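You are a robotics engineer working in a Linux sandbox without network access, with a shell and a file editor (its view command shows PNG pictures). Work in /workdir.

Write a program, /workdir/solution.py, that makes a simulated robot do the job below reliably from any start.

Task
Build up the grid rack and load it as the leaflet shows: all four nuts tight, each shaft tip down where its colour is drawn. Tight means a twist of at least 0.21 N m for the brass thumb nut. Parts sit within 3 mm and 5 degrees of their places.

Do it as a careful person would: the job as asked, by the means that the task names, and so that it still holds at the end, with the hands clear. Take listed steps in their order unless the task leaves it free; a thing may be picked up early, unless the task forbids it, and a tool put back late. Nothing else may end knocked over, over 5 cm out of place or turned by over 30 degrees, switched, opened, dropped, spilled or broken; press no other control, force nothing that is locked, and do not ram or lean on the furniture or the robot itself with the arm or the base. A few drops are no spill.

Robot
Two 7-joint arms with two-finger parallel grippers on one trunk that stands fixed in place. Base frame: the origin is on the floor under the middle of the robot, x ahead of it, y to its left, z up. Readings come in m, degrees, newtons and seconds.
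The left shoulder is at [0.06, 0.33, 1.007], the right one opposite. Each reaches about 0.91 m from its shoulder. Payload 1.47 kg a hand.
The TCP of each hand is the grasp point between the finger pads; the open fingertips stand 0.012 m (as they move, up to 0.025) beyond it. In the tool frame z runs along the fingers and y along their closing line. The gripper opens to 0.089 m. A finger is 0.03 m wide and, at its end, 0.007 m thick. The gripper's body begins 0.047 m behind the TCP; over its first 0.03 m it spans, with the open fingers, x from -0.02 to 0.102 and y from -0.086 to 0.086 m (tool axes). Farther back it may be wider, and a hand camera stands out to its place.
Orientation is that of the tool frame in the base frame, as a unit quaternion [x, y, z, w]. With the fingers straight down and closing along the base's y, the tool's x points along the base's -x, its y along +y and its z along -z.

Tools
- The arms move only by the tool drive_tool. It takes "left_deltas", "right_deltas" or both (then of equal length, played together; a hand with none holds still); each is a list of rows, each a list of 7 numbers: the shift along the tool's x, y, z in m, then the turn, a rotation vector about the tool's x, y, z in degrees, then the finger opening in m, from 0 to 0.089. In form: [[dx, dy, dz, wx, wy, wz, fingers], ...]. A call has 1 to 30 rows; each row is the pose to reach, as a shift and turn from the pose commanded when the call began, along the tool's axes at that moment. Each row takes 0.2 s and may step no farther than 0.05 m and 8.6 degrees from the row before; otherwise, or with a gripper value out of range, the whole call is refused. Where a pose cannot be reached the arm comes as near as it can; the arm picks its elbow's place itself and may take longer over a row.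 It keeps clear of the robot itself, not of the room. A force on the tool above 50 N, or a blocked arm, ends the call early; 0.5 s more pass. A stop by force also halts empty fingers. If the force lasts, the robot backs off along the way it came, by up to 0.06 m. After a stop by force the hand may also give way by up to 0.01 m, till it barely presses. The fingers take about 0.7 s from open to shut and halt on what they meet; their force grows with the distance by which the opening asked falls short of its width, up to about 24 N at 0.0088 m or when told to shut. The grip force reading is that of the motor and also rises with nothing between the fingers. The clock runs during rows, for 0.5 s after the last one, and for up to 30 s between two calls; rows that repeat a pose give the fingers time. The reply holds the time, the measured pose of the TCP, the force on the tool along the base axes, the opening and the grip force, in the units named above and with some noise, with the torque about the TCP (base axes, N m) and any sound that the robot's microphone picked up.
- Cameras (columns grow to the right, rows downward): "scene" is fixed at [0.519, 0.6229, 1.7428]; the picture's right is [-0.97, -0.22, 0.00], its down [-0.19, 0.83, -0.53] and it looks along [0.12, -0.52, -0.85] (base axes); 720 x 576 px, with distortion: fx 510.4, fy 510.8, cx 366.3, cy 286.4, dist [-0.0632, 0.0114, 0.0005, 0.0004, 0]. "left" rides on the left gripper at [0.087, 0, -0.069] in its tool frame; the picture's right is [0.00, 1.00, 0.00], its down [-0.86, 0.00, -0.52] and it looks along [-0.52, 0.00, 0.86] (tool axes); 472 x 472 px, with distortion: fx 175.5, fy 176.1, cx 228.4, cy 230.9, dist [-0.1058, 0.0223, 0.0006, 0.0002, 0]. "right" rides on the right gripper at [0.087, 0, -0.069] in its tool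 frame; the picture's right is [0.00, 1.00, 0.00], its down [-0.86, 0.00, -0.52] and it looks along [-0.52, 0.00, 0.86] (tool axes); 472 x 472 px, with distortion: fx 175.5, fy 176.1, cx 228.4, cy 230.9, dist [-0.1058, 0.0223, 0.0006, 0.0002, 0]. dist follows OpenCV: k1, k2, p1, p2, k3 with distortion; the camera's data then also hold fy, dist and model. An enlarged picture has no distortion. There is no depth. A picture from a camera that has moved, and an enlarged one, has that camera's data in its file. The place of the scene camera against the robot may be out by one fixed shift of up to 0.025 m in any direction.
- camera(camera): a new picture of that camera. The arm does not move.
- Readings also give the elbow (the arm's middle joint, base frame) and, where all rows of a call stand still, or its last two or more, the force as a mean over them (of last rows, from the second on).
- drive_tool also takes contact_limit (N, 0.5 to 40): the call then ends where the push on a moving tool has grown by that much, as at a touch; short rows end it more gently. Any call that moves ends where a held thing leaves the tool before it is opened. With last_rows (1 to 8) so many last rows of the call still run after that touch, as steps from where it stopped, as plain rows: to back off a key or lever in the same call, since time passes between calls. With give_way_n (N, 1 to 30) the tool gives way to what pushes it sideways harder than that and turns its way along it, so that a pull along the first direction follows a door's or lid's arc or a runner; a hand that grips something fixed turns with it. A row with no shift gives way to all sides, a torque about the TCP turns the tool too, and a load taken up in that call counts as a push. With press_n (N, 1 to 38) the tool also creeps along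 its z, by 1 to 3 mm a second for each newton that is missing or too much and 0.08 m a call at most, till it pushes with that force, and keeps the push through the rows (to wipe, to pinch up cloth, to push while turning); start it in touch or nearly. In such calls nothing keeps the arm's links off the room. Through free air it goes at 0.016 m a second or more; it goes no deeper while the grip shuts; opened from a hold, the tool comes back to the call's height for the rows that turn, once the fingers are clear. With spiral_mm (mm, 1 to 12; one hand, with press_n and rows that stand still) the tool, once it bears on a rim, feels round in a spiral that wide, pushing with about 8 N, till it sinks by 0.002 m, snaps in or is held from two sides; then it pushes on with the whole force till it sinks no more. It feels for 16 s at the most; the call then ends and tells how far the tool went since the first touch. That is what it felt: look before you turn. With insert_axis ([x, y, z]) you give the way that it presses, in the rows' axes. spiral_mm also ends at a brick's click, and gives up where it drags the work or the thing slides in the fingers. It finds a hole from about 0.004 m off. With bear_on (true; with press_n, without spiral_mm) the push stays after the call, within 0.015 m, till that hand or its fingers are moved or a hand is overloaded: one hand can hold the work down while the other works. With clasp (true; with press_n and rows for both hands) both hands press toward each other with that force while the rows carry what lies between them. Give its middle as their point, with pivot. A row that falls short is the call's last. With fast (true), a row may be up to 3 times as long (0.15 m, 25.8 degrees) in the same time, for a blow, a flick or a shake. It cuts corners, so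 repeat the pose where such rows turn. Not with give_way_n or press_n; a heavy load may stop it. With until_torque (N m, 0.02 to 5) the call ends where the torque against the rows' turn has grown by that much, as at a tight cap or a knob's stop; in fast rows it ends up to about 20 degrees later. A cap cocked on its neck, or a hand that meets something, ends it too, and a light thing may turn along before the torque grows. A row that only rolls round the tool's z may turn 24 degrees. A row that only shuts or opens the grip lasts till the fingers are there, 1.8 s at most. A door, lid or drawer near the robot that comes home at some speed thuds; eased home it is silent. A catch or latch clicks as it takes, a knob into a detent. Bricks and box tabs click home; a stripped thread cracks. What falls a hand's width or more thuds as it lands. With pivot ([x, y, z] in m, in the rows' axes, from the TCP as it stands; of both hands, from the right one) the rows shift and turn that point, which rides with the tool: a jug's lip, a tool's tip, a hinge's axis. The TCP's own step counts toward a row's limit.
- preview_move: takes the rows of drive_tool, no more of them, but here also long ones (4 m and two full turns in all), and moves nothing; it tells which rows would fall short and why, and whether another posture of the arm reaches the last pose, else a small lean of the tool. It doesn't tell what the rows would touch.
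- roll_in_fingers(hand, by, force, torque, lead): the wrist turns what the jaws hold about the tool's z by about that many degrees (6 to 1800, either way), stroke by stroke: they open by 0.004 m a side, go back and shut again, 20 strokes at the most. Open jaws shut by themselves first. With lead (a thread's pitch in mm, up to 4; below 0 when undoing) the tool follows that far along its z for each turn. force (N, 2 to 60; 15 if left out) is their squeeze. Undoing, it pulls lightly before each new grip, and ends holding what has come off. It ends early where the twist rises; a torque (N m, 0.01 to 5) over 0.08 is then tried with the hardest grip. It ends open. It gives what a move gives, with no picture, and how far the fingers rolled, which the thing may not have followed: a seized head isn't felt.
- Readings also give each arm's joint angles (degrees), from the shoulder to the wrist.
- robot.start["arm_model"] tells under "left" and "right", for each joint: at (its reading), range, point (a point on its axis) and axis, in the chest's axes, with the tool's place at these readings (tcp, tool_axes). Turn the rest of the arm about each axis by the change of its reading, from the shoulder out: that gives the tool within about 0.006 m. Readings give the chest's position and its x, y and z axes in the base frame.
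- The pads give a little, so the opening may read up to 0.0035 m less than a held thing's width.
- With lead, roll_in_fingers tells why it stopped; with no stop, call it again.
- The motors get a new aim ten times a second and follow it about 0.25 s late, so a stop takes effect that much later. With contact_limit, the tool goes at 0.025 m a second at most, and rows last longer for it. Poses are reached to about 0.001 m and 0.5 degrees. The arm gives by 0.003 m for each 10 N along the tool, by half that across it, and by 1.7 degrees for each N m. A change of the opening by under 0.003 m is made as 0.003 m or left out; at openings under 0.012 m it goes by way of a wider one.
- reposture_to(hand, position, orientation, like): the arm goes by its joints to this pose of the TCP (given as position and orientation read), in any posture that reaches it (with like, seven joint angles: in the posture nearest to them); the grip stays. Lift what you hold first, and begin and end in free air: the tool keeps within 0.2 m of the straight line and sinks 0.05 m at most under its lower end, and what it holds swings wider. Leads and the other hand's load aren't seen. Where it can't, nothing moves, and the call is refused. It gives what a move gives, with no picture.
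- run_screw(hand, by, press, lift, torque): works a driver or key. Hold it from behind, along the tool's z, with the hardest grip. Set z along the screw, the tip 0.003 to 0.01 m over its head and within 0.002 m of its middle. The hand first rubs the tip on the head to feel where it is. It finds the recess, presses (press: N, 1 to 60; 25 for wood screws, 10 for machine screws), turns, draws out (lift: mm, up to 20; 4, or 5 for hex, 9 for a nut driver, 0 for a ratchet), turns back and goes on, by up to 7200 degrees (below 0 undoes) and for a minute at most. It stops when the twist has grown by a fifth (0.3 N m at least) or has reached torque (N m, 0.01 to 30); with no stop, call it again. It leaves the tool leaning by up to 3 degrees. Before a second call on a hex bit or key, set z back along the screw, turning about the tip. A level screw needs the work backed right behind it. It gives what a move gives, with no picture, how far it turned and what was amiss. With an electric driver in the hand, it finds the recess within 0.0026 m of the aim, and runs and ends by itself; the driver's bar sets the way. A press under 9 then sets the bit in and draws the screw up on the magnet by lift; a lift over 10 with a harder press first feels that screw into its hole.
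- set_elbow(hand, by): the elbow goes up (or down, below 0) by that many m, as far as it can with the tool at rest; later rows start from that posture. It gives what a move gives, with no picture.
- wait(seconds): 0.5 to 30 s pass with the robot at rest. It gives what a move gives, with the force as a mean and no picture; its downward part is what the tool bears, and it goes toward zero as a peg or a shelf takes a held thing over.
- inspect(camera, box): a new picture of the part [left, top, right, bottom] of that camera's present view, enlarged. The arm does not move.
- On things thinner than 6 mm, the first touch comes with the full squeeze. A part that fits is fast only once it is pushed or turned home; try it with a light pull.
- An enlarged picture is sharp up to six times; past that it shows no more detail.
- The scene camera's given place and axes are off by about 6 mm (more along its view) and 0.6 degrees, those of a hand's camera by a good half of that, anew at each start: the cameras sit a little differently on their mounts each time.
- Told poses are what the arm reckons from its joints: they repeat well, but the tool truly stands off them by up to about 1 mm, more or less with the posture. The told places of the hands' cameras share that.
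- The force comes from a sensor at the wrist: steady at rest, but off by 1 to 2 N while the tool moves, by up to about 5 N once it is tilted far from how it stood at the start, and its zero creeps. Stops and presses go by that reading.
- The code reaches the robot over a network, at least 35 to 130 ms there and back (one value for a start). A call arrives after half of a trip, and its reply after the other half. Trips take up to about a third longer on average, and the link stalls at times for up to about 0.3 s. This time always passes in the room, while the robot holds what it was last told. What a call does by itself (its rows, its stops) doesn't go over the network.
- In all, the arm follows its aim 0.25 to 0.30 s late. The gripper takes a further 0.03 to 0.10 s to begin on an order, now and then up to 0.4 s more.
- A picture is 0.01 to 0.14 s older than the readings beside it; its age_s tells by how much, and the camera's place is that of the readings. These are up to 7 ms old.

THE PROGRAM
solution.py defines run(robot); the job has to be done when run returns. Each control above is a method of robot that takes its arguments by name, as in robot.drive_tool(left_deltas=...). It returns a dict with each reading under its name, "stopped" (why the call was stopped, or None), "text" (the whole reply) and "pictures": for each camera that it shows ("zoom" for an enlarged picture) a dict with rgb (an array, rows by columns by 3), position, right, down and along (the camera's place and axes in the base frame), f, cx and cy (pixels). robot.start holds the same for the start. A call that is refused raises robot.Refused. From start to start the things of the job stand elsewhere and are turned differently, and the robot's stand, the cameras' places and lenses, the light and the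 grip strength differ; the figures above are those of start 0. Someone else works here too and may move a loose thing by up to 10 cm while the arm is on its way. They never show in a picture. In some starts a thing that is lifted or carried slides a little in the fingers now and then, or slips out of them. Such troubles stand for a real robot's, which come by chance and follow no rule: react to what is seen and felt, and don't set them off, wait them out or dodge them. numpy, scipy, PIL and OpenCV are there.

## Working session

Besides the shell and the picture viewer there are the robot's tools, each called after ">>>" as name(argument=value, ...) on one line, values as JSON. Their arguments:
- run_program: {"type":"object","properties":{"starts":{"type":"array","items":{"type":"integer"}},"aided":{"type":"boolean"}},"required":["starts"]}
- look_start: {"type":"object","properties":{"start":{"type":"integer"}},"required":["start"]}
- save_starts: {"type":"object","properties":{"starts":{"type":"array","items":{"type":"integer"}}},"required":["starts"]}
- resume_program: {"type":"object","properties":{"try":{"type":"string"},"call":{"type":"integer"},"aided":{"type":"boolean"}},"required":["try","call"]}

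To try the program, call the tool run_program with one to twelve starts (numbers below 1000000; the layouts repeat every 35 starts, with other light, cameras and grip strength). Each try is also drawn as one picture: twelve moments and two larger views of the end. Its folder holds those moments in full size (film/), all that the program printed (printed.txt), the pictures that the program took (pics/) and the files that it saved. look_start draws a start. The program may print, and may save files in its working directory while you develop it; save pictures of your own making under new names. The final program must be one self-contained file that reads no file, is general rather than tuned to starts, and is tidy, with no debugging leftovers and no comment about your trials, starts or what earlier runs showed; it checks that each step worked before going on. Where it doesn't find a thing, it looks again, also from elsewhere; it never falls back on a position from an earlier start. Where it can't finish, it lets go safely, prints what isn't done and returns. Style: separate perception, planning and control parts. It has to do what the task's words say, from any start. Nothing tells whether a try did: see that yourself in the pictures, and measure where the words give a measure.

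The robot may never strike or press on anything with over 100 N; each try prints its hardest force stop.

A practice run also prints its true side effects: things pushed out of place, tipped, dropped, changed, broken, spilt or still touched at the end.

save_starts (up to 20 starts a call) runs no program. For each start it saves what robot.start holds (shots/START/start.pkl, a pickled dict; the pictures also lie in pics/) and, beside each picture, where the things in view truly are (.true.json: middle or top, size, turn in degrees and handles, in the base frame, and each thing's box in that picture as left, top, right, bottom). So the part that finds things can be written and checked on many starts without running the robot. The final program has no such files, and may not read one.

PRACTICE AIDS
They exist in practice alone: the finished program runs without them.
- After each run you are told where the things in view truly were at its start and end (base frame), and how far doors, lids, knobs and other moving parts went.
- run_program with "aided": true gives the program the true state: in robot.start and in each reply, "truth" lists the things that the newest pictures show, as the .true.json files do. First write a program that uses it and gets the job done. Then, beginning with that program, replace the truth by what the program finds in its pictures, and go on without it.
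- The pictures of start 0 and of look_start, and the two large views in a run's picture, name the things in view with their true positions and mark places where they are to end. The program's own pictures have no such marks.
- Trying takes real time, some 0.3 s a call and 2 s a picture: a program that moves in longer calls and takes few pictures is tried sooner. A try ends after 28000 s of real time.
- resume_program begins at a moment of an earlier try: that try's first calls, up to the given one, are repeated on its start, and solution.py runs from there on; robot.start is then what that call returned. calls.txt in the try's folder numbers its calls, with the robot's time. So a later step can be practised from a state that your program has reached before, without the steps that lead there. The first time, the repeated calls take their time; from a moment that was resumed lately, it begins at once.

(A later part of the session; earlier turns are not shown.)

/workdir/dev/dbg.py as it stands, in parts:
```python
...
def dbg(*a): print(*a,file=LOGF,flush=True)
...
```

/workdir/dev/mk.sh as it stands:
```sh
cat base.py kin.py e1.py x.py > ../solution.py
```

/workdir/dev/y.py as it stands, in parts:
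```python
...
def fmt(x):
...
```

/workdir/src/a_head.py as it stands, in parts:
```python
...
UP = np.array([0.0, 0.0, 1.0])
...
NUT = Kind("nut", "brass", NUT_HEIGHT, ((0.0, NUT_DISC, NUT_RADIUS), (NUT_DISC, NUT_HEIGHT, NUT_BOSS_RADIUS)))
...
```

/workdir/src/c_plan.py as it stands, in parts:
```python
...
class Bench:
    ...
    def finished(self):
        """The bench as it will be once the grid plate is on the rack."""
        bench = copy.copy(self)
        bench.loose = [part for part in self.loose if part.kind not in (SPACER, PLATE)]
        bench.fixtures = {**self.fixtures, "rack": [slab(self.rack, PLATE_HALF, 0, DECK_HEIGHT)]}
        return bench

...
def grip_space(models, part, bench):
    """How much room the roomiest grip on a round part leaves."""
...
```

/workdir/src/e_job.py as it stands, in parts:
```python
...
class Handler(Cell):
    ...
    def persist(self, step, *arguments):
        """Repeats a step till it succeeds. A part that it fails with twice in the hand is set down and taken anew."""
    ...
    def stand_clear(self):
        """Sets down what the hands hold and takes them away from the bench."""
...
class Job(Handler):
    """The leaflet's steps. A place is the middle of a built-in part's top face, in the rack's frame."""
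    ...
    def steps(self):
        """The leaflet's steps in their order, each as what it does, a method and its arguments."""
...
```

```bash
cd /workdir; ls; ls runs | tail -20; wc -l src/*; cat dev/y.py; cat dev/zi.py; cat src/mk.sh
```

```text
__pycache__
dev
mont.py
old
pics
runs
shots
solution.py
src
start0
t2.py
truth.txt
027_start15
027_start18
027_start19
027_start3
027_start4
027_start5
027_start8
028_start18
029_start106
029_start109
029_start113
029_start117
029_start35
029_start44
029_start53
029_start54
029_start72
029_start75
029_start76
029_start85
      0 src/__pycache__
    215 src/a_head.py
    658 src/b_see.py
    906 src/c_plan.py
    244 src/d_control.py
    742 src/e_job.py
      3 src/mk.sh
   2768 total
import traceback
def fmt(x):
    if isinstance(x,Part): return '%s%s ax%s'%(x.kind.name[:5],(x.middle*1e3).round(1).tolist(),x.pose.R[:,2].round(3).tolist())
    if isinstance(x,Kind): return x.name
    if isinstance(x,Grip): return 'G(%s %s sp%.1f m%.1f)'%(x.side,fmt(x.pose),x.space*1e3,x.merit)
    if isinstance(x,Pose): return 'P(%s z%s)'%((x.p*1e3).round(1).tolist(),x.R[:,2].round(3).tolist())
    if isinstance(x,np.ndarray): return str((x*1e3).round(1).tolist()) if x.size<=3 else 'arr'
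    if isinstance(x,(list,tuple)): return '['+' '.join(fmt(y) for y in x[:6])+']'
    if isinstance(x,(float,np.floating)): return '%.4g'%x
    if isinstance(x,(str,int,type(None),np.bool_)): return str(x)
    return type(x).__name__
DEPTH=[0]
def spy(owner,name,top=False,args=True):
    g=globals(); f=g[name] if owner is None else getattr(owner,name)
    def w(*a,**k):
        if top: dbg('==',name,fmt([x for x in a[1:] if not isinstance(x,list)]))
        DEPTH[0]+=owner is None; t0=time.process_time()
        try: r=f(*a,**k)
        except Failure as e:
            if top and not getattr(e,'told',0): dbg('!!',name,e); e.told=1
            raise
        except Exception as e:
            if not getattr(e,'told',0): dbg('!! BUG',traceback.format_exc()); print('BUG',JOB.link.robot.n,name,repr(e)); e.told=1
            raise
        finally: DEPTH[0]-=owner is None
        if DEPTH[0]==0 and not top: dbg('>>',name,fmt([x for x in a if isinstance(x,(Pose,Part,Kind)) or (isinstance(x,np.ndarray) and x.size==3)]) if args else '','->',fmt(r).replace(', ',','),'%.1fs'%(time.process_time()-t0))
        return r
    if owner is None: g[name]=w
    else: setattr(owner,name,w)
def eyed(name):
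    f=getattr(Eye,name)
    def w(s,*a):
        v=f(s,*a); n=s.link.robot.n; T=s.link.readings.get('truth') or []
        d=dict(v.__dict__,rgb=cv2.imencode('.png',v.rgb.clip(0,255).astype(np.uint8))[1],told=tuple(v.told),pose=tuple(v.pose),tool=tuple(s.carrier()),truth=T,args=a,rack=tuple(JOB.bench.rack))
        with open('views.pkl','ab') as o: pickle.dump((n,d),o)
        if a and a[1]<.12:
            for t in T:
                if np.linalg.norm(np.array(t['centre'])[:2]-a[0][:2])<.025: dbg('   T',t['name'][-9:],t['centre'],'yaw',t['yaw'],'tilt',t['tilt'],t['foot_top_z'])
        return v
    setattr(Eye,name,w)
def snap(n):
    b=JOB.bench; P=lambda L:[(p.kind.name,tuple(p.pose)) for p in L]
    with open('bench.pkl','ab') as o: pickle.dump((n,dict(rack=tuple(b.rack),loose=P(b.loose),built=P(b.built),lost=P(b.lost),fix={k:[(tuple(s.frame),s.half) for s in v] for k,v in b.fixtures.items()},joints={s:h.joints for s,h in JOB.hands.items()})),o)
def tweak(): pass
def run(robot):
    global JOB
    for n in 'locate find_top refit measure find_held find_swung find_end_on fit_plate find_plate find_spacers find_nuts find_shafts calibrate turning_axes plate_pitch leaflet_frame handover'.split(): spy(None,n,args=n in('locate','find_top','refit'))
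    for n in 'survey install free_nuts drag present restore_plate pick rearrange put_down unload seek tighten pass_shaft insert_shaft centre_shaft review'.split(): spy(Job,n,True)
    for n in 'arrived examine workable'.split(): spy(Job,n,args=False)
    eyed('zoom'); eyed('view')
    for n in 'install','rearrange','seek':
        def mk(f):
            def w(*a): snap(JOB.link.robot.n); return f(*a)
            return w
        setattr(Job,n,mk(getattr(Job,n)))
    import builtins; globals()['print']=lambda *a,**k: builtins.print(*a,**k) if 'file' in k else builtins.print(' '.join(map(str,a))[:400 if 'Traceback' in str(a) or 'line' in str(a) else 70])
    import os; dbg('cwd',os.getcwd()); tweak()
    JOB=Job(Log(robot))
    try: JOB.work(); print('end',len(JOB.bench.built))
    except Exception: print(traceback.format_exc()[-400:]); dbg(traceback.format_exc())
# fault injection; k = start//35: 0 none; k%4==1 swings only; 2 drops; 3 both; k%4==0 quick without faults
def tweak():
    import os,builtins
    n=int(os.getcwd().split('start')[-1]); k=n//35; rng=np.random.default_rng(n)
    if not k: return
    P_SW=(0,.7,0,.3)[k%4]; P_DR=(0,0,.8,.5)[k%4]; used=set(); STEP=['']
    def quick(s,place):
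        s.use('left')
    Job.tighten=quick
    def swing(kind):
        top={'spacer':25,'nut':12,'grid plate':7}.get(kind.name,8); return rng.choice([-1,1])*rng.uniform(2,top)
    pk=Job.pick
    def pick(s,part,grip,way):
        if (STEP[0],'sw') in used or rng.random()>=P_SW or part.kind==PLATE or part.kind==NUT: return pk(s,part,grip,way)
        th=swing(part.kind); R=rotation([0,1,0],th)
        if part.kind==SPACER and (part.lean>5 or not s.on_peg(part)): return pk(s,part,grip,way)
        if part.kind.colour in SHAFTS and not s.in_tray(part): return pk(s,part,grip,way)
        g=grip._replace(pose=Pose(grip.pose.p,grip.pose.R@R),approach=Pose(grip.approach.p,grip.approach.R@R)); g=g._replace(held=compose(inverse(g.pose),part.pose))
        m=s.hands[g.side].model
        if room(m,stacked([g.pose,g.approach]),g.opening,s.bench.without(part)).min()<.001 or gaps(stacked([g.pose]),hand_spheres(g.width),part_solids(part))[0]<.001: return pk(s,part,grip,way)
        used.add((STEP[0],'sw')); dbg('** swing',th); h=pk(s,part,g,[g.approach,g.pose,*way[2:]]); dbg('** true held',fmt(h.held)); h.held=Part(part.kind,grip.held); return h
    Job.pick=pick
    ps=Job.pass_shaft
    def pass_shaft(s,wanted,onward):
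        if rng.random()>=P_SW: return ps(s,wanted,onward)
        th=rng.choice([-1,1])*rng.uniform(1,7); w=compose(Pose(np.zeros(3),rotation([0,1,0],th)),wanted); dbg('** swing left',th)
        if gaps(stacked([inverse(w)]),hand_spheres(.044),part_solids(Part(SHAFTS['red'],upright([0,0,0],0))))[0]<.001: w=compose(Pose(np.zeros(3),rotation([0,1,0],-th)),wanted)
        ps(s,w,onward); h=s.hands['left']; dbg('** true held',fmt(h.held)); h.held=Part(h.held.kind,wanted)
    Job.pass_shaft=pass_shaft
    dr=Hand.drive; cnt={}
    def drive(h,steps,**o):
        if not h.held: cnt.pop(h.side,None); return dr(h,steps,**o)
        if h.side not in cnt:
            sh=h.held.kind.colour in SHAFTS; p=P_DR*(.6 if sh and h.side=='right' else .6 if h.held.kind in(NUT,PLATE) else 1)
            cnt[h.side]=int(rng.integers(2,32 if sh and h.side=='left' else 42)) if rng.random()<p and (STEP[0],'dr') not in used else 10**6
        if o or len(steps)<3 or steps[-1][1]>0: return dr(h,steps,**o)
        if cnt[h.side]>=len(steps): cnt[h.side]-=len(steps); return dr(h,steps,**o)
        i=cnt[h.side]; cnt[h.side]=10**6; used.add((STEP[0],'dr')); pl=h.held.kind==PLATE
        w=PLATE_OPENING if pl else min(.089,h.opening+.012); rest=[p for p,_ in (steps[i:]+[steps[-1]]*3)[:3]]
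        dbg('** drop at row',i); held=h.held; h.held=None
        for f in range(0,i,20):
            if i-f<=20: dr(h,steps[f:i]+[(p,w) for p in rest])
            else: dr(h,steps[f:f+20])
        if not i: dr(h,[(p,w) for p in rest])
        h.held=held; h.link.call('wait',seconds=.5)
        if pl: h.aim=h.pose; h.part_from_load(); raise Failure('the grid plate slipped out (inj)')
        return dr(h,[(h.aim,0.0)])
    Hand.drive=drive
    def work(s):
        for name,step,arguments in s.steps():
            STEP[0]=name; dbg('#### STEP',name)
            try: s.persist(step,*arguments)
            except Failure as f:
                builtins.print('GAVE UP',s.link.robot.n,name,str(f)[:60]); dbg('GAVE UP',name,f); s.bench.lost.clear()
                if 'find the' in name or 'plate' in name: break
                if 'measure the' in name: s.seats={c:s.bench.at(*c,DECK_HEIGHT+HEAD_LENGTH) for c in CELLS}
                s.stand_clear()
        s.stand_clear()
    Job.work=work
cd /workdir/src
if [ -n "$1" ]; then cat [a-f]_*.py ../dev/dbg.py ../dev/$1 > ../solution.py; else cat [a-f]_*.py > ../solution.py; fi
python3 -m py_compile ../solution.pywc: src/__pycache__: Is a directory
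```

```bash
cd /workdir; cat src/e_job.py
```

```text
# ---------------------------------------------------------------------------
# The job
# ---------------------------------------------------------------------------
WORK_AREA = np.array([0.72, 0.0, 0.78])
# Views are given by the swing round the target and the slant from straight down.
CALIBRATION_VIEWS = [(0, 10), (45, 25), (60, 15), (0, 3), (-60, 15), (-45, 25)]
LOOKOUTS = [(0.0, 0.0, DECK_HEIGHT), *itertools.product((-0.1, 0.12), (-0.52, -0.26, 0.0, 0.26, 0.52), [0.0])]
PLATE_SLOPES = [(x, y) for y in (0, 14, -14, 28, -28) for x in (0, -13, -26, -39, -52, 13, 26, 39)]
TRIES = 10
NUMERICAL_ERRORS = (ValueError, IndexError, np.linalg.LinAlgError, cv2.error)


class Cell:
    """The robot at its bench: looking round, and keeping track of the things."""

    def __init__(self, robot):
        self.link = Link(robot)
        self.bench = Bench(upright(WORK_AREA, 0.0))
        self.bench.fixtures["unseen"] = [slab(self.bench.rack, (0.3, 0.7), -TABLE_DEPTH, 0.17)]
        self.hands = {side: Hand(self.link, side, self.bench) for side in SIDES}
        self.models = [hand.model for hand in self.hands.values()]
        self.eyes = {name: Eye(self.link, name, self.hands) for name in (*SIDES, "scene")}
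        self.racks = {}
        self.colours = None
        self.finds, self.blind_spots, self.balked = [], [], []
        self.seats = None

    def park(self, side):
        hand, aside = self.hands[side], 1 if side == "left" else -1
        rest = tool_at(hand.model.shoulder + [0.32, aside * 0.14, 0.11], aside * 20, 15)
        if np.linalg.norm(hand.pose.p - rest.p) > 0.02:
            hand.travel([rest])

    def use(self, side):
        """The hand of one side, with the other out of its way and the rack as this arm measures it."""
        self.park(opposite(side))
        self.bench.rack = self.racks.get(side, self.bench.rack)
        return self.hands[side]

    def side_of(self, point):
        return "left" if point[1] > 0 else "right"

    def look(self, side, target, radius, swing=0.0, slant=5.0, distance=0.35):
        hand = self.use(side)
        hand.travel([viewpoint(hand.model, target, swing, slant, distance, self.bench)], FULL_OPENING)
        return self.eyes[side].zoom(target, radius)

    def survey(self):
        self.bench.loose = []
        self.spot_rack()
        for side in reversed(SIDES):
            self.calibrate(side)
            self.scan(side)
            if self.colours is None:
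                self.read_leaflet(side)
        if self.colours is None:
            raise Failure("the leaflet could not be read")
        self.bench.enter_holders()
        del self.bench.fixtures["unseen"]

    def spot_rack(self):
        """Finds the rack roughly: with the scene camera, past the parked arms, then with the hands' cameras."""
        def views():
            yield self.eyes["scene"].view()
            for side in SIDES:
                self.park(side)
            yield self.eyes["scene"].view()
            for side in SIDES:
                yield self.look(side, WORK_AREA, 0.4, distance=0.45)

        for view in views():
            rack = find_rack(view, WORK_AREA, (0.25, 0.45), 0.12, np.arange(-44, 45, 4))
            if rack is not None:
                self.bench.rack = rack
                self.bench.fixtures["unseen"] = [slab(rack, (0.25, 0.55), -TABLE_DEPTH, 0.13)]
                return
        raise Failure("the rack was not found")

    def calibrate(self, side):
        """Measures the rack, and how the hand's camera sits, from all round."""
        rack, views = None, []
        for swing, slant in CALIBRATION_VIEWS:
            views.append(self.look(side, self.bench.rack.p, 0.17, swing, slant))
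            rack = rack or find_rack(views[-1], self.bench.rack.p, (0.05, 0.05), 0.04,
                                     heading(self.bench.rack.R[:, 0]) + np.arange(-8, 9, 4))
            self.bench.rack = rack or self.bench.rack
        mount, rack, quality = calibrate(views, self.bench.rack)
        if quality < 0.4:
            raise Failure(f"the {side} camera did not make out the rack")
        eye = self.eyes[side]
        eye.mount, eye.cast = mount, eye.cast * colour_cast(views, rack)
        self.racks[side] = self.bench.rack = rack

    def read_leaflet(self, side):
        """Reads the colours from the leaflet's view from above, and notes where its board stands."""
        eye = self.eyes[side]
        self.look(side, self.bench.at(0.25, -0.1, 0), 0.2, slant=40, distance=0.45)
        for y, x in itertools.product((-0.15, -0.35, 0.05, 0.25, 0.45), (0.25, 0.12)):
            view = eye.zoom(self.bench.at(x, y, 0.02), 0.17)
            found = find_map(view)
            if found:
                view = eye.zoom(view.at_height(found[1], self.bench.table + MAP_HEIGHT).mean(0), 0.07)
                again = find_map(view)
                if again and again[0] == found[0]:
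                    self.colours = again[0]
                    board = leaflet_frame(view, again[1], self.bench.table)
                    self.bench.fixtures["leaflet"] = [slab(board, LEAFLET_HALF, -0.01, 0.004)]
                    return

    def scan(self, side):
        """Looks over the rack and over one side of it for the parts as they are laid out."""
        bench = self.bench
        for y in (0.0, 0.32 if side == "left" else -0.32):
            middle = bench.at(-0.02, y, -0.03)
            view = self.look(side, middle, 0.27, slant=10, distance=0.4)
            bench.enter(find_nuts(view, bench.table))
            if y < 0:
                bench.enter(find_shafts(view, bench.rack.p[2]))
            if y > 0:
                tops = np.append(middle[:2], bench.table + SPACER_STAND_HEIGHT + SPACER_LENGTH)
                bench.enter(find_spacers(view, tops, (0.27, 0.27)))
                plate = find_plate(view, bench.rack, np.append(middle[:2], bench.table), (0.15, 0.15), [PLATE_STAND_HEIGHT + PLATE_THICKNESS])
                bench.loose += [] if plate is None else [Part(PLATE, plate)]

    def triangulate(self, kind, centre, radius, slant):
        """The likeliest unknown round part of a kind that views from three sides show near centre, after its quality."""
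        bench, side = self.bench, self.side_of(centre)

        def unexplained(view):
            return [seen for seen in sightings(view, kind, centre, radius, bench.table) if not bench.explains(seen, kind)][:6]

        views, candidates = [self.look(side, centre, radius)], []
        first = unexplained(views[0])
        if first:
            views += [self.look(side, centre, radius, swing, slant) for swing in (50, -50)]
            for sighting in itertools.chain(first, (seen for view in views[1:] for seen in unexplained(view)[:2])):
                candidates += measure(views, kind, sighting, bench.table)
                if bench.likeliest(candidates)[0] > 0.62:
                    break
        return bench.likeliest(candidates)

    def examine(self, kind, centre):
        """A part of a kind that is not yet known, lying in any way near centre; or None."""
        if kind == PLATE:
            side = self.side_of(centre)
            self.look(side, centre, 0.18)
            plate = find_plate(self.eyes[side].view(), self.bench.rack, centre, (0.14, 0.16), np.arange(-0.03, 0.17, 0.02), PLATE_SLOPES)
            return None if plate is None else Part(PLATE, plate)
        quality, part = self.triangulate(kind, centre, 0.19, 25)
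        if quality > 0.42:
            closer = self.triangulate(kind, part.middle, kind.length / 2 + 0.04, 35)
            if closer[0] > 0.5 or quality < 0.62:
                quality, part = closer
        return self.bench.settled(part) if quality > 0.5 else None

    def seek(self, kind, near):
        """Looks for a part of a kind, first where it was last and then all over the table; whether it was found.

        What is found in one place for the third time counts only if there is nothing else."""
        bench, found = self.bench, []

        def repeats(part):
            return sum(other.kind == kind and np.linalg.norm(part.middle - other.middle) < 0.01 for other in self.finds)

        lookouts = sorted((bench.at(*spot) for spot in LOOKOUTS), key=lambda point: np.linalg.norm((point - near)[:2]))
        for part in filter(None, (self.examine(kind, centre) for centre in [np.append(near[:2], bench.rack.p[2]), *lookouts])):
            found.append(part)
            if repeats(part) < 2:
                break
        if found:
            bench.loose.insert(0, min(found, key=repeats))
            self.finds.append(bench.loose[0])
        return bool(found)

    def seek_lost(self):
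        while self.bench.lost:
            part = self.bench.lost[-1]
            self.seek(part.kind, part.middle)
            self.bench.lost.pop()

    def stock(self, kind):
        """The loose parts of a kind, the last found first; looks for one if none is known."""
        if not any(part.kind == kind for part in self.bench.loose) and not self.seek(kind, self.bench.at(0, 0.3, 0)):
            raise Failure(f"no {kind.name} was found")
        return [part for part in self.bench.loose if part.kind == kind]

    def stud_top(self, side, corner):
        """A stud's top as the hand's camera sees it from where it is."""
        guess = self.bench.at(*corner, STUD_HEIGHT)
        top = locate(self.eyes[side].zoom(guess, 0.015), STUD_OUTLINE, guess, 0.004)
        return guess if top is None or np.linalg.norm(top - guess) > 0.004 else top

    def top_near(self, side, kind, guess, within, rise, plugged=False):
        """The middle of an upright part's top face as the hand's camera sees it from where it is, or None."""
        view = self.eyes[side].zoom(guess, kind.stretches[0][2] + within + 0.005)
        return find_top(view, kind, guess, within, rise, plugged)


class Handler(Cell):
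    """Taking loose parts up and setting them down."""

    def balks(self, pose):
        """How often the fingers have failed to get to about this pose."""
        return sum(np.linalg.norm(pose.p - other.p) < 0.015 and angle_between(pose.R, other.R) < 15 for other in self.balked)

    def workable(self, part, grips, onward):
        """One of the first grips that an arm can easily go on from, and its way; onward gives the poses to follow."""
        solids, best, least, rank = self.bench.solids(part), (None, None), 50.0, 0
        for grip in grips[:100]:
            hand = self.hands[grip.side]
            way = [grip.approach, grip.pose, grip.approach, *onward(grip)]
            strain = rank + 15 * self.balks(grip.pose) + hand.model.best_posture(way, solids, hand.joints)[1]
            if strain < least:
                best, least = (grip, way), strain
            rank += np.isfinite(strain)
            if least < rank + 7:
                break
        return best

    def close_look(self, side, part):
        """The part as the hand's camera sees it from where it is. It counts as lost till it is in the fingers.

        A part that was missed here before, and then found in the same place, is only hidden from this side."""
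        eye = self.eyes[side]
        seen = refit(eye.view() if part.kind == PLATE else eye.zoom(part.middle, part.kind.length / 2 + 0.025), part)
        self.bench.lose(part)
        if seen is None and all(np.linalg.norm(part.middle - spot) > 0.005 for spot in self.blind_spots):
            self.blind_spots.append(part.middle)
            raise Failure(f"the {part.kind.name} was not where it had been")
        return seen or part

    def grasp(self, part, grip, way):
        """Shuts a hand on a part; gives the hand."""
        hand = self.use(grip.side)
        self.balked.append(grip.pose)
        hand.travel(way, grip.opening)
        seen = self.close_look(grip.side, part)
        change = compose(seen.pose, inverse(part.pose))
        approach, pose = compose(change, grip.approach), compose(change, grip.pose)
        hand.settle(approach, 0.001)
        if hand.feel_to(pose, 4.0, 0.005) > 0.004 or not hand.shut_on(grip.width):
            hand.fingers(grip.opening)
            hand.float_to(approach, step=0.01)
            raise Failure(f"the fingers missed the {part.kind.name}")
        self.balked.pop()
        self.bench.lost.remove(part)
        hand.hold(part.kind, compose(pose, grip.held))
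        return hand

    def pick(self, part, grip, way):
        """Takes a part up and lifts it off what it lies on; gives the hand."""
        hand = self.grasp(part, grip, way)
        axis = hand.load.pose.R[:, 2]
        upright_rod = part.kind not in (NUT, PLATE) and axis[2] > 0.6
        hand.glide(shifted(hand.aim, axis * 0.042 if upright_rod else UP * (0.008 if part.kind == NUT else 0.03)), step=0.008)
        return hand

    def fetch(self, part, choice, onward, sides=SIDES):
        """Picks a part up by one of these holds; where none will do, moves it to a better place instead."""
        models = [self.hands[side].model for side in sides]
        grip, way = self.workable(part, free_grips(models, part, choice, self.bench) if choice else [], onward)
        if grip is None:
            self.rearrange(part)
            raise Failure(f"the {part.kind.name} had to be moved first")
        return self.pick(part, grip, way)

    def rearrange(self, part):
        """Moves a part to the front of the rack, turned as near as can be to the way it is wanted."""
        pairs = transfers(self.models, part, self.bench)
        downs = {id(grip): down for grip, down in pairs}
        grip, way = self.workable(part, [grip for grip, _ in pairs], lambda grip: [shifted(downs[id(grip)], UP * 0.1), downs[id(grip)]])
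        if grip is not None:
            self.put_down(self.pick(part, grip, way), downs[id(grip)], grip.opening)
        else:
            self.drag(part)

    def restore_plate(self, plate):
        """Lifts the grid plate back onto its stand, or slides it there where only outer holes have room."""
        model, stand = self.hands["left"].model, self.bench.plate_stand
        options = [] if stand is None else shifting_grips(model, plate, self.bench)
        grip, way = self.workable(plate, options, lambda grip: [compose(stand, inverse(grip.held))])
        if grip is None:
            raise Failure("there is no room to take the grid plate")
        if np.linalg.norm(grip.held.p) < 0.04:
            self.unload(self.pick(plate, grip, way))
        else:
            hand = self.grasp(plate, grip, way)
            hand.move(shifted(way[-1], UP * 0.002), step=0.005, angle=2.0, contact_limit=20.0)
            hand.let_go(PLATE_OPENING, UP * 0.05)

    def put_down(self, hand, down, opening):
        hand.carry(shifted(down, UP * 0.015), down)
        hand.feel_to(shifted(down, -UP * 0.004), 3.0, 0.002)
        hand.let_go(opening, UP * 0.05)
        self.seek_lost()

    def bearable(self, drag):
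        hand = self.hands[drag.side]
        return hand.model.best_posture([drag.pose, shifted(drag.pose, drag.shift)], self.bench.solids(), hand.joints)[1] < 50
< truncated lines 300-472 >
... nut, finished) < 0.004]
            if not shut_in:
                return
            self.rearrange(shut_in[0])

    def slip_on(self, hand, place, step, depth, limit):
        """Feels the held part's bore onto the stud at a place; gives the tool's pose right over the stud."""
        yaw = facing(hand.pose)
        over = standing(hand.held.pose, self.stud_top(hand.side, place[:2]) + UP * (hand.held.kind.length + 0.005), yaw)
        hand.glide(shifted(over, UP * 0.008), step=0.012)
        return hand.feel_in(over, search_pattern(yaw, step, 2)[:13], depth, 0.004, limit)

    def fit_spacer(self, kind, place):
        def stations(model, held):
            return stud_stations(model, held, self.bench.at(*place[:2], STUD_HEIGHT), SPACER_LENGTH, STUD_HEIGHT + 0.004)

        hand = self.holder()
        if hand is None:
            spacer = min(self.stock(SPACER), key=lambda part: (self.on_peg(part), part.pose.p[1]))
            hand = self.fetch(spacer, SPACER_HOLDS, lambda grip: stations(self.hands[grip.side].model, grip.held))
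        self.present(hand, functools.partial(stations, hand.model))
        over = self.slip_on(hand, place, 0.002, 0.014, 4.0)
        seat = shifted(over, -UP * (STUD_HEIGHT + 0.005))
        if not any(hand.feel_to(seat, limit, 0.005) < 0.01 for limit in (7.0, 12.0)):
            hand.float_to(over, shifted(over, UP * 0.012), step=0.01)
            raise Failure("the spacer did not slide down the stud")
        hand.let_go(SPACER_OPENING, UP * 0.06)

    def on_peg(self, spacer):
        return spacer.lean < 1 and abs(spacer.pose.p[2] - self.bench.table - SPACER_STAND_HEIGHT - SPACER_LENGTH) < 0.002

    def fit_plate(self, kind, place):
        bench = self.bench
        hand = self.use("left")

        def stations(held):
            over = plate_over_studs(bench.rack, plate_pitch(hand.model, held, bench.rack))
            return [compose(plate, inverse(held)) for plate in (shifted(over, bench.rack.R @ (-0.02, 0.05, 0.022)), over)]

        if hand.held is None:
            plate = self.stock(PLATE)[0]
            grip = fitting_grip(hand.model, plate, bench)
            if grip is None:
                self.restore_plate(plate)
                raise Failure("the grid plate had to be moved first")
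            self.pick(plate, grip, [grip.approach, grip.pose, shifted(grip.pose, UP * 0.17), *stations(grip.held)])
        self.measure_held_plate(hand)
        hand.carry(*stations(hand.held.pose))
        shift = np.mean([self.stud_top("left", corner) - bench.at(*corner, STUD_HEIGHT) for corner in CORNERS if corner[1] < 0], axis=0)
        self.measure_held_plate(hand)
        hand.glide(shifted(stations(hand.held.pose)[1], shift + UP * 0.004), step=0.012)
        self.measure_held_plate(hand)
        pitch = plate_pitch(hand.model, hand.held.pose, bench.rack)
        over = hand.feel_in(shifted(stations(hand.held.pose)[1], shift), search_pattern(0.0, 0.0015, 2), 0.013 + pitch * 0.0026, 0.003, 4.0)
        seat = Pose(np.append(compose(over, hand.held.pose).p[:2], bench.at(*place)[2] - 0.002), bench.rack.R)
        hand.move(compose(seat, inverse(hand.held.pose)), step=0.002, angle=1.0, contact_limit=8.0)
        hand.let_go(PLATE_OPENING, -hand.pose.R[:, 2] * 0.05)

    def measure_held_plate(self, hand):
        """Finds the grid plate in a hand, where it may have swung about the closing line."""
        load, tool = hand.load.pose, hand.pose
        swings = sorted(range(-42, 43, 7), key=abs)
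        plate = fit_plate(self.eyes[hand.side].view(), [turned(load, load.p, tool.R[:, 1], swing) for swing in swings])
        if plate is None:
            raise Failure("the grid plate is not seen in the hand")
        hand.hold(PLATE, plate)

    def start_nut(self, kind, place):
        def stations(model, held):
            return stud_stations(model, held, self.bench.at(*place[:2], STUD_HEIGHT), NUT_HEIGHT, 0.012)

        hand = self.holder()
        if hand is None:
            nut = min(self.stock(NUT), key=lambda nut: (nut.lean < 15 and grip_space(self.models, nut, self.bench) < 0.004,
                                                        -nut.pose.p[1] * np.sign(place[1])))
            hand = self.fetch(nut, NUT_HOLDS if nut.lean < 15 else None, lambda grip: stations(self.hands[grip.side].model, grip.held))
        self.present(hand, functools.partial(stations, hand.model))
        self.slip_on(hand, place, 0.0012, 0.013, 3.0)
        hand.let_go(NUT_OPENING, UP * 0.035)

    def tighten(self, place):
        """Turns the nut at a place till, three strokes running, the twist is more than it has to be or the pads slip."""
        side = "left" if place[1] > 0 else "right"
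        hand, bench = self.use(side), self.bench
        foot = bench.at(*place[:2], DECK_HEIGHT + NUT_PAD_HEIGHT)
        axes = turning_axes(hand.model, foot, bench)
        if axes is None:
            raise Failure("a nut is out of reach")
        yaw, tilt, half = axes

        def pose(swing, rise=0.0):
            return tool_at(foot + UP * rise, yaw + swing, tilt, nut_pads(tilt))

        def sweep(start, end, opening):
            return [(pose(swing), opening) for swing in np.linspace(start, end, int(abs(end - start) / 8) + 2)[1:]]

        hand.travel([pose(0, 0.035), *(pose(swing) for swing in np.linspace(-half, half, 7))], NUT_OPENING)
        foot = np.append(self.stud_top(side, place[:2])[:2], foot[2])
        hand.settle(pose(0, 0.035), 0.001)
        if hand.feel_to(pose(0), 4.0) > 0.0025:
            raise Failure("the fingers did not get down beside the nut")
        hand.drive(sweep(0.0, -half, NUT_OPENING) + [(pose(-half), NUT_OPENING)] * 3)
        idle = hand.reading("ft_torque")[2]
        now, hits, total = -half, 0, 0.0
        while hits < 3 and total < 9 * 360:
            hand.drive([(hand.aim, NUT_OPENING), *sweep(now, half, NUT_OPENING), (pose(half), 0.0)])
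            twist = float(np.clip(0.0095 * hand.reading("grasp_force"), 0.22, 0.3))
            stopped = hand.drive(sweep(half, -half, 0.0), until_torque=twist)
            now = wrapped(heading(hand.aim.R[:, 0]) - yaw)
            total += half - now
            firm = (not hits or half - now < 45) if stopped else hand.reading("ft_torque")[2] - idle > 0.12
            hits = hits + 1 if firm else 0
        hand.drive([(hand.aim, NUT_OPENING), *sweep(now, 0.0, NUT_OPENING)])
        hand.glide(pose(0, 0.035))
        top = self.top_near(side, NUT, bench.at(*place), 0.004, 0.012, plugged=True)
        if hits < 3 or top is None or top[2] > bench.at(*place)[2] + 0.004:
            raise Failure("the nut is not tight on the grid plate")

    def top_from_above(self, kind, guess):
        """An upright part's top as the left camera sees it, always from the same place relative to it; or None."""
        hand = self.use("left")
        grip = standing(head_hold(hand.model, guess), guess, hand.model.bearing(guess))
        view = within_reach(hand.model, shifted(grip, UP * 0.045))
        if np.linalg.norm(hand.pose.p - view.p) > 0.004:
            hand.travel([view], HEAD_OPENING)
        return self.top_near("left", kind, guess, 0.008, 0.008, plugged=True)

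    def gauge(self):
        """Finds where the shafts' caps are to be from the four nuts, so that the camera's own errors cancel."""
        self.use("left")
        offsets = []
        for corner in CORNERS:
            guess = self.bench.at(*corner, DECK_HEIGHT + NUT_HEIGHT)
            top = self.top_from_above(NUT, guess)
            if top is None or np.linalg.norm((top - guess)[:2]) > 0.006:
                raise Failure("a nut is not seen on its stud")
            offsets.append((top - guess) * [1, 1, 0])
        slopes = np.linalg.lstsq(np.insert(CORNERS, 2, 1, axis=1), np.array(offsets), rcond=None)[0]
        self.seats = {cell: self.bench.at(*cell, DECK_HEIGHT + HEAD_LENGTH) + [*cell, 1] @ slopes for cell in CELLS}

    def load_shaft(self, kind, place):
        """The right hand takes a lying shaft by its body and stands it up; the left takes it by its head."""
        left, right = self.hands["left"], self.hands["right"]
        seat = self.seats[place[:2]]
        wanted = head_hold(left.model, seat)

        def stations(held):
            seated = standing(held, seat, left.model.bearing(seat))
            return [shifted(seated, UP * (SHAFT_LENGTH - HEAD_LENGTH + 0.012)), seated]

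        if self.holder() is None:
            shaft = min(self.stock(kind), key=lambda part: (self.in_tray(part), -part.pose.p[1]))
            if shaft.lean < 30:
                self.fetch(shaft, HEAD_HOLDS, lambda grip: stations(grip.held), ["left"])
            else:
                self.fetch(shaft, BODY_HOLDS, lambda grip: [shifted(grip.pose, UP * 0.1), handover(
                    right.model, left.model, grip.held, wanted, self.bench.without(shaft))], ["right"])
        if right.held:
            self.pass_shaft(wanted, stations(wanted))
        right.travel([side_post(right.model, self.bench)])
        self.bench.rack = self.racks["left"]
        self.present(left, stations)
        self.centre_shaft(kind, seat, self.insert_shaft(*stations(left.held.pose)))

    def in_tray(self, shaft):
        return abs(shaft.lean - 90) < 1 and abs(shaft.pose.p[2] - self.bench.rack.p[2]) < 0.002

    def pass_shaft(self, wanted, onward):
        left, right, bench = self.hands["left"], self.hands["right"], self.bench
        kind = right.held.kind
        self.present(right, lambda held: [handover(right.model, left.model, held, wanted, bench)])
        right.settle(standing(right.held.pose, right.load.pose.p, facing(right.pose)), 0.001)
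        taken = standing(wanted, right.load.pose.p, facing(right.pose) - HANDOVER_ANGLE)
        bench.rack = self.racks["left"]
        bench.fixtures["giver"] = [*part_solids(right.load), slab(right.pose, (0.11, 0.07), -0.3, -0.04)]
        try:
            left.travel([shifted(taken, UP * 0.05), taken, *onward], HEAD_OPENING)
        finally:
            del bench.fixtures["giver"]
        cap = right.load.pose.p
        for rise, within in ((0.025, 0.02), (0.0, 0.008), (0.0, 0.008)):
            cap = self.top_near("left", kind, cap, within, within)
            if cap is None:
                raise Failure("the shaft's cap is not seen")
            goal = shifted(taken, cap - compose(taken, wanted).p + UP * rise)
            if np.linalg.norm(left.pose.p - goal.p) > 0.0015 and left.feel_to(goal, step=0.005) > 0.004:
                left.float_to(shifted(goal, UP * 0.05), step=0.01)
                raise Failure("the fingers did not get down beside the shaft's head")
        if not left.shut_on(2 * HEAD_RADIUS):
            left.fingers(HEAD_OPENING)
            raise Failure("the fingers missed the shaft's head")
        right.held = None
        left.hold(kind, upright(cap, 0.0))
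        right.fingers(0.06)
        right.glide(withdrawn(right.pose, 0.12))

    def insert_shaft(self, over, seated):
        """Lowers the shaft into its cell, tip, hexagon and shoulder in turn; gives the pose in which it was let go."""
        hand, yaw = self.hands["left"], facing(over)
        try:
            hand.feel_in(over, [level(yaw) * far for far in (0.0, 0.008, -0.008, 0.016, -0.016)], 0.066, 0.005, 4.0)
            hand.float_to(shifted(over, -UP * 0.066), step=0.005)
            near = shifted(seated, UP * 0.02)
            if hand.feel_to(near, step=0.005) > 0.003:
                raise Failure("the shaft's body caught in its cell")
            hand.feel_in(near, search_pattern(yaw, 0.002, 2)[:11], 0.023, 0.008, 5.0)
        except Failure:
            if hand.held:
                hand.float_to(Pose(np.append(hand.aim.p[:2], over.p[2]), hand.aim.R), step=0.01)
            raise
        release = hand.pose
        hand.let_go(HEAD_OPENING, UP * 0.045)
        return release

    def centre_shaft(self, kind, seat, release):
        """Shifts a shaft that hangs in its cell to the cell's middle, taking it again where it was let go."""
        hand = self.hands["left"]
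        for _ in range(4):
            cap = self.top_from_above(kind, seat)
            if cap is None or abs(cap[2] - seat[2]) > 0.006 or np.linalg.norm((cap - seat)[:2]) < 0.0012:
                return
            hand.glide(shifted(release, UP * 0.035), step=0.015)
            if hand.feel_to(release, step=0.005) < 0.003 and hand.shut_on(2 * HEAD_RADIUS):
                forward = level(facing(release))
                release = shifted(release, (seat - cap) * [1, 1, 0] + forward * (forward @ (hand.pose.p - release.p)))
                hand.float_to(shifted(hand.pose, UP * 0.003))
                hand.settle(shifted(release, UP * 0.002), 0.0005)
                hand.move(release, rest=1)
                release = Pose(np.append(hand.pose.p[:2], release.p[2]), release.R)
            hand.fingers(HEAD_OPENING)
            hand.float_to(shifted(release, UP * 0.045), step=0.015)

    def load_cell(self, index):
        self.install(SHAFTS[self.colours[index]], (*CELLS[index], DECK_HEIGHT + HEAD_LENGTH), self.load_shaft)

    def review(self):
        """Looks once more at each shaft's cap on the finished rack."""
        self.look("left", self.bench.at(0, 0, DECK_HEIGHT + HEAD_LENGTH), 0.15, distance=0.22)
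        for colour, seat in zip(self.colours, self.seats.values()):
            cap = self.top_near("left", SHAFTS[colour], seat, 0.008, 0.0)
            if cap is None or np.linalg.norm(cap - seat) > 0.007:
                raise Failure(f"a {colour} shaft is no longer seen in its place")

    def steps(self):
        """The leaflet's steps in their order, each as what it does, a method and its arguments."""
        yield "find the parts and read the leaflet", self.survey, ()
        yield "move the nuts out from behind the rack", self.free_nuts, ()
        for number, corner in enumerate(CORNERS, 1):
            yield f"fit spacer {number}", self.install, (SPACER, (*corner, SPACER_LENGTH), self.fit_spacer)
        yield "fit the grid plate", self.install, (PLATE, (0, 0, DECK_HEIGHT), self.fit_plate)
        for number, corner in enumerate(CORNERS, 1):
            place = (*corner, DECK_HEIGHT + NUT_HEIGHT)
            yield f"start nut {number}", self.install, (NUT, place, self.start_nut)
            yield f"tighten nut {number}", self.tighten, (place,)
        yield "measure the rack by its nuts", self.gauge, ()
        for index in range(len(CELLS)):
            yield f"load shaft {index + 1}", self.load_cell, (index,)
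        yield "check the finished rack", self.review, ()

    def work(self):
        steps = self.steps()
        for name, step, arguments in steps:
            try:
                self.persist(step, *arguments)
            except Failure as failure:
                print(f"Stopped, as {failure}. Not done:", ", ".join([name, *(later[0] for later in steps)]))
        self.stand_clear()


def run(robot):
    Job(robot).work()
```

```bash
cd /workdir; sed -n 296,475p src/e_job.py
```

```text
    def bearable(self, drag):
        hand = self.hands[drag.side]
        return hand.model.best_posture([drag.pose, shifted(drag.pose, drag.shift)], self.bench.solids(), hand.joints)[1] < 50

    def drag(self, part):
        """Shifts a part along the table toward where there is room to take it."""
        options = (drag for least in (0.0015, -0.002)
                   for drag in sorted(drags(self.models, part, self.bench, least), key=lambda drag: self.balks(drag.pose)))
        drag = next(filter(self.bearable, options), None)
        if drag is None:
            self.bench.lose(part)
            raise Failure(f"there is no room to take or to shift the {part.kind.name}")
        self.balked.append(drag.pose)
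        seen = refit(self.look(drag.side, part.middle, part.kind.length / 2 + 0.025, distance=0.2), part) or part
        hand, start = self.hands[drag.side], compose(seen.pose, compose(inverse(part.pose), drag.pose))
        hand.travel([shifted(start, UP * 0.03), start, shifted(start, drag.shift)], drag.opening)
        self.bench.lose(part)
        hand.settle(shifted(start, UP * 0.014), 0.0005)
        if drag.manner == "hook":
            hand.feel_to(shifted(start, -UP * 0.003), 3.0, 0.001)
            hand.wipe(drag.shift, 5.0)
        elif hand.feel_to(start, 3.0, 0.001) < 0.003:
            if drag.manner == "tow":
                hand.fingers(0.0)
                start = shifted(start, UP * 0.003)
            hand.feel_to(shifted(start, drag.shift), 14.0 if part.kind.colour in SHAFTS else 8.0, 0.003)
            hand.fingers(drag.opening)
        hand.float_to(within_reach(hand.model, shifted(hand.pose, UP * 0.03)), step=0.01, contact_limit=12.0)
        self.seek_lost()

    def measure_held(self, hand):
        """Finds the round part in a hand; whether it lies there about as it was thought to."""
        eye, kind = self.eyes[hand.side], hand.held.kind

        def end_on(part, within=0.008):
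            if unit(at(hand.pose, *CAMERA_IN_TOOL) - part.pose.p)[2] < 0.8 or part.lean > 15:
                return None
            return find_end_on(eye.zoom(part.pose.p, kind.stretches[0][2] + within + 0.004), part, within)

        seen = None if kind.colour in SHAFTS else end_on(hand.load)
        if seen is None:
            swung_part = self.from_the_side(hand) if kind != NUT and np.linalg.norm(hand.held.pose.p) < 0.04 else None
            guess = swung_part or hand.load
            seen = end_on(guess) or end_on(guess, 0.025) if kind.colour in SHAFTS else None
            seen = seen or find_held(eye.zoom((guess.pose.p + hand.pose.p) / 2, 0.06), guess, hand.pose, 0 if swung_part else 45)
        if seen is None:
            raise Failure(f"the {kind.name} is not seen in the hand")
        thought = hand.load.pose
        hand.hold(kind, seen.pose)
        return np.linalg.norm(seen.pose.p - thought.p) < 0.006 and np.linalg.norm(seen.pose.R[:, 2] - thought.R[:, 2]) < 0.05

    def from_the_side(self, hand):
        """The part that hangs in a hand, swung as the other hand's camera sees it; or None."""
        other = self.hands[opposite(hand.side)]
        post = side_post(other.model, self.bench)
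        if np.linalg.norm(other.pose.p - post.p) > 0.02:
            other.travel([post])
        return find_swung(self.eyes[other.side].zoom(hand.load.middle, 0.6 * hand.held.kind.length + 0.01), hand.load, hand.pose)

    def present(self, hand, stations):
        """Brings the load to the first of the stations that suit the way it lies in the fingers when it gets there."""
        for _ in range(3):
            way = stations(hand.held.pose)
            if room(hand.model, stacked(way), hand.opening, self.bench).min() < 0 and self.unload(hand):
                raise Failure("a part had slid too far in the fingers")
            hand.carry(*way)
            if self.measure_held(hand):
                return
        raise Failure(f"the {hand.held.kind.name} keeps sliding in the fingers")

    def unload(self, hand):
        """Sets what a hand holds down, the grid plate on its stand; whether there was a place for it."""
        if hand.held.kind == PLATE:
            stand, opening = self.bench.plate_stand, PLATE_OPENING
            down = stand and compose(stand, inverse(hand.held.pose))
        else:
            opening = min(FULL_OPENING, hand.opening + 0.016)
            down, _ = set_down(hand.model, hand.load, hand.held.pose, opening, self.bench)
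        if down is not None:
            self.put_down(hand, down, opening)
        return down is not None

    def persist(self, step, *arguments):
        """Repeats a step till it succeeds. A part that it fails with twice in the hand is set down and taken anew."""
        stuck = 0
        for tries_left in reversed(range(TRIES)):
            try:
                for hand in self.hands.values():
                    if hand.held and stuck > 1:
                        self.unload(hand)
                return step(*arguments)
            except (Failure, *NUMERICAL_ERRORS) as error:
                if not tries_left:
                    raise Failure(error) from error
                stuck = stuck + 1 if self.holder() else 0
                self.back_off()
        return None

    def stand_clear(self):
        """Sets down what the hands hold and takes them away from the bench."""
        for _ in range(3):
            with contextlib.suppress(Failure):
                for hand in self.hands.values():
                    if hand.held and not self.unload(hand):
                        hand.feel_to(shifted(hand.pose, -UP * 0.25))
                        hand.let_go(FULL_OPENING, UP * 0.05)
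                for side in SIDES:
                    self.park(side)
                return

    def holder(self):
        return next((hand for hand in self.hands.values() if hand.held), None)

    def back_off(self):
        """Lifts the empty hands away from whatever lies near their fingers."""
        for hand in self.hands.values():
            if not hand.held and hand.pose.p[2] < self.bench.table + 0.25:
                hand.rise_to(hand.pose.p[2] + 0.06, step=0.015)


class Job(Handler):
    """The leaflet's steps. A place is the middle of a built-in part's top face, in the rack's frame."""

    def install(self, kind, place, fit):
        """Fits a part of a kind, unless one has got to the place by itself, and checks that it sits there."""
        if not self.holder():
            if self.arrived(kind, place):
                return
            self.seek_lost()
            if self.arrived(kind, place):
                return
        fit(kind, place)
        if not self.arrived(kind, place):
            raise Failure(f"the {kind.name} does not sit in its place")

    def arrived(self, kind, place):
        """Whether a part that was let go or lost near a place sits there; it then counts as built in."""
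        bench, goal = self.bench, self.bench.at(*place)
        for parts in (bench.lost, bench.loose):
            for part in parts:
                if part.kind == kind and np.linalg.norm((part.pose.p - goal)[:2]) < 0.04 and part.pose.p[2] > goal[2] - 0.02:
                    pose = self.deck_pose(goal) if kind == PLATE else self.seated_pose(kind, place)
                    if pose is not None:
                        parts.remove(part)
                        bench.built.append(Part(kind, pose))
                        return True
        return False

    def seated_pose(self, kind, place):
        """The frame of the round part at a place, or None; a nut may still stand high on its thread."""
        side = min(SIDES, key=lambda side: np.linalg.norm(self.hands[side].pose.p - self.bench.at(*place)))
        hand, goal = self.use(side), self.bench.at(*place)
        if np.linalg.norm((hand.pose.p - goal)[:2]) > 0.03 or not 0.01 < hand.pose.p[2] - goal[2] < 0.07:
            hand.travel([tool_at(goal + UP * 0.05, hand.model.bearing(goal), 50)], HEAD_OPENING)
        play = 0.006 if kind == NUT else 0.0
        top = self.top_near(side, kind, goal + UP * play, 0.006, 0.012, plugged=True)
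        if top is None or np.linalg.norm((top - goal)[:2]) > 0.005 or abs(top[2] - goal[2] - play) > 0.007 + play:
            return None
        return upright(top, 0.0)

    def deck_pose(self, goal):
        """The frame of the grid plate if it lies on the spacers, else None."""
        hand, deck = self.use("left"), Pose(goal, self.bench.rack.R)
        hand.travel([tool_at(goal + UP * (HEAD_LENGTH + 0.03), hand.model.bearing(goal), 50)], HEAD_OPENING)
        found = fit_plate(self.eyes["left"].zoom(goal, 0.17), [deck])
        if found is None or np.linalg.norm(found.p - goal) > 0.007 or angle_between(found.R, deck.R) > 2.5:
            return None
        return upright(np.append(found.p[:2], goal[2]), heading(found.R[:, 0]))

    def free_nuts(self):
        """Moves the nuts that the finished rack would shut in."""
        for _ in range(TRIES):
            self.seek_lost()
            finished = self.bench.finished()
            shut_in = [nut for nut in self.bench.loose if nut.kind == NUT and nut.pose.p[0] > finished.rack.p[0]
                       and grip_space(self.models, nut, finished) < 0.004]
            if not shut_in:
                return
            self.rearrange(shut_in[0])
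```

```bash
cd /workdir; cat > dev/zd.py <<'EOF'
def tweak():
    def work(s):
        for name,step,arguments in list(s.steps())[:2]:
            dbg('#### STEP',name)
            try: s.persist(step,*arguments)
            except Failure as f: print('GAVE UP',s.link.robot.n,name,f)
        for p in s.bench.loose:
            if p.kind==NUT: dbg('NUT',fmt(p),grip_space(s.models,p,s.bench.finished()))
        s.stand_clear()
    Job.work=work
EOF
cat dev/y.py dev/zd.py > dev/z.py; sh src/mk.sh z.py; cat dev/sm.py
```

```text
import sys,re,collections
for run in sys.argv[1:]:
    n=0; out=[]; 
    for l in open(f'/workdir/runs/{run}/log.txt'):
        m=re.match(r'#(\d+) ',l)
        if m: n=int(m[1])
        t=None
        if l.startswith('#### STEP'): t='|'+''.join(w[:2] for w in l.split()[2:4])+l.split()[-1][:1]*l.split()[-1].isdigit()
        elif l.startswith('!!'): t=re.sub(r'\b(the|a|to|there is|was|had|been|of|in|not|did|it|be)\b','',l.split(' ',2)[2].split('(')[0]); t='!%d:'%n+' '.join(t.split())[:24]
        elif l.startswith('** drop'): t='DROP'
        elif l.startswith('== drag'): t='drag'
        elif 'passed its limit' in l and l[0]=='#': t='FORCE%d'%n
        if t is None: continue
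        key=t.split(':')[-1]
        if key in [o.split(':')[-1] for o in out[-2:]] and t[0]!='|': continue
        if t[0]=='|' and out and out[-1][0]=='|': out.pop()
        out.append(t)
    print(run[4:],' '.join(out))
```

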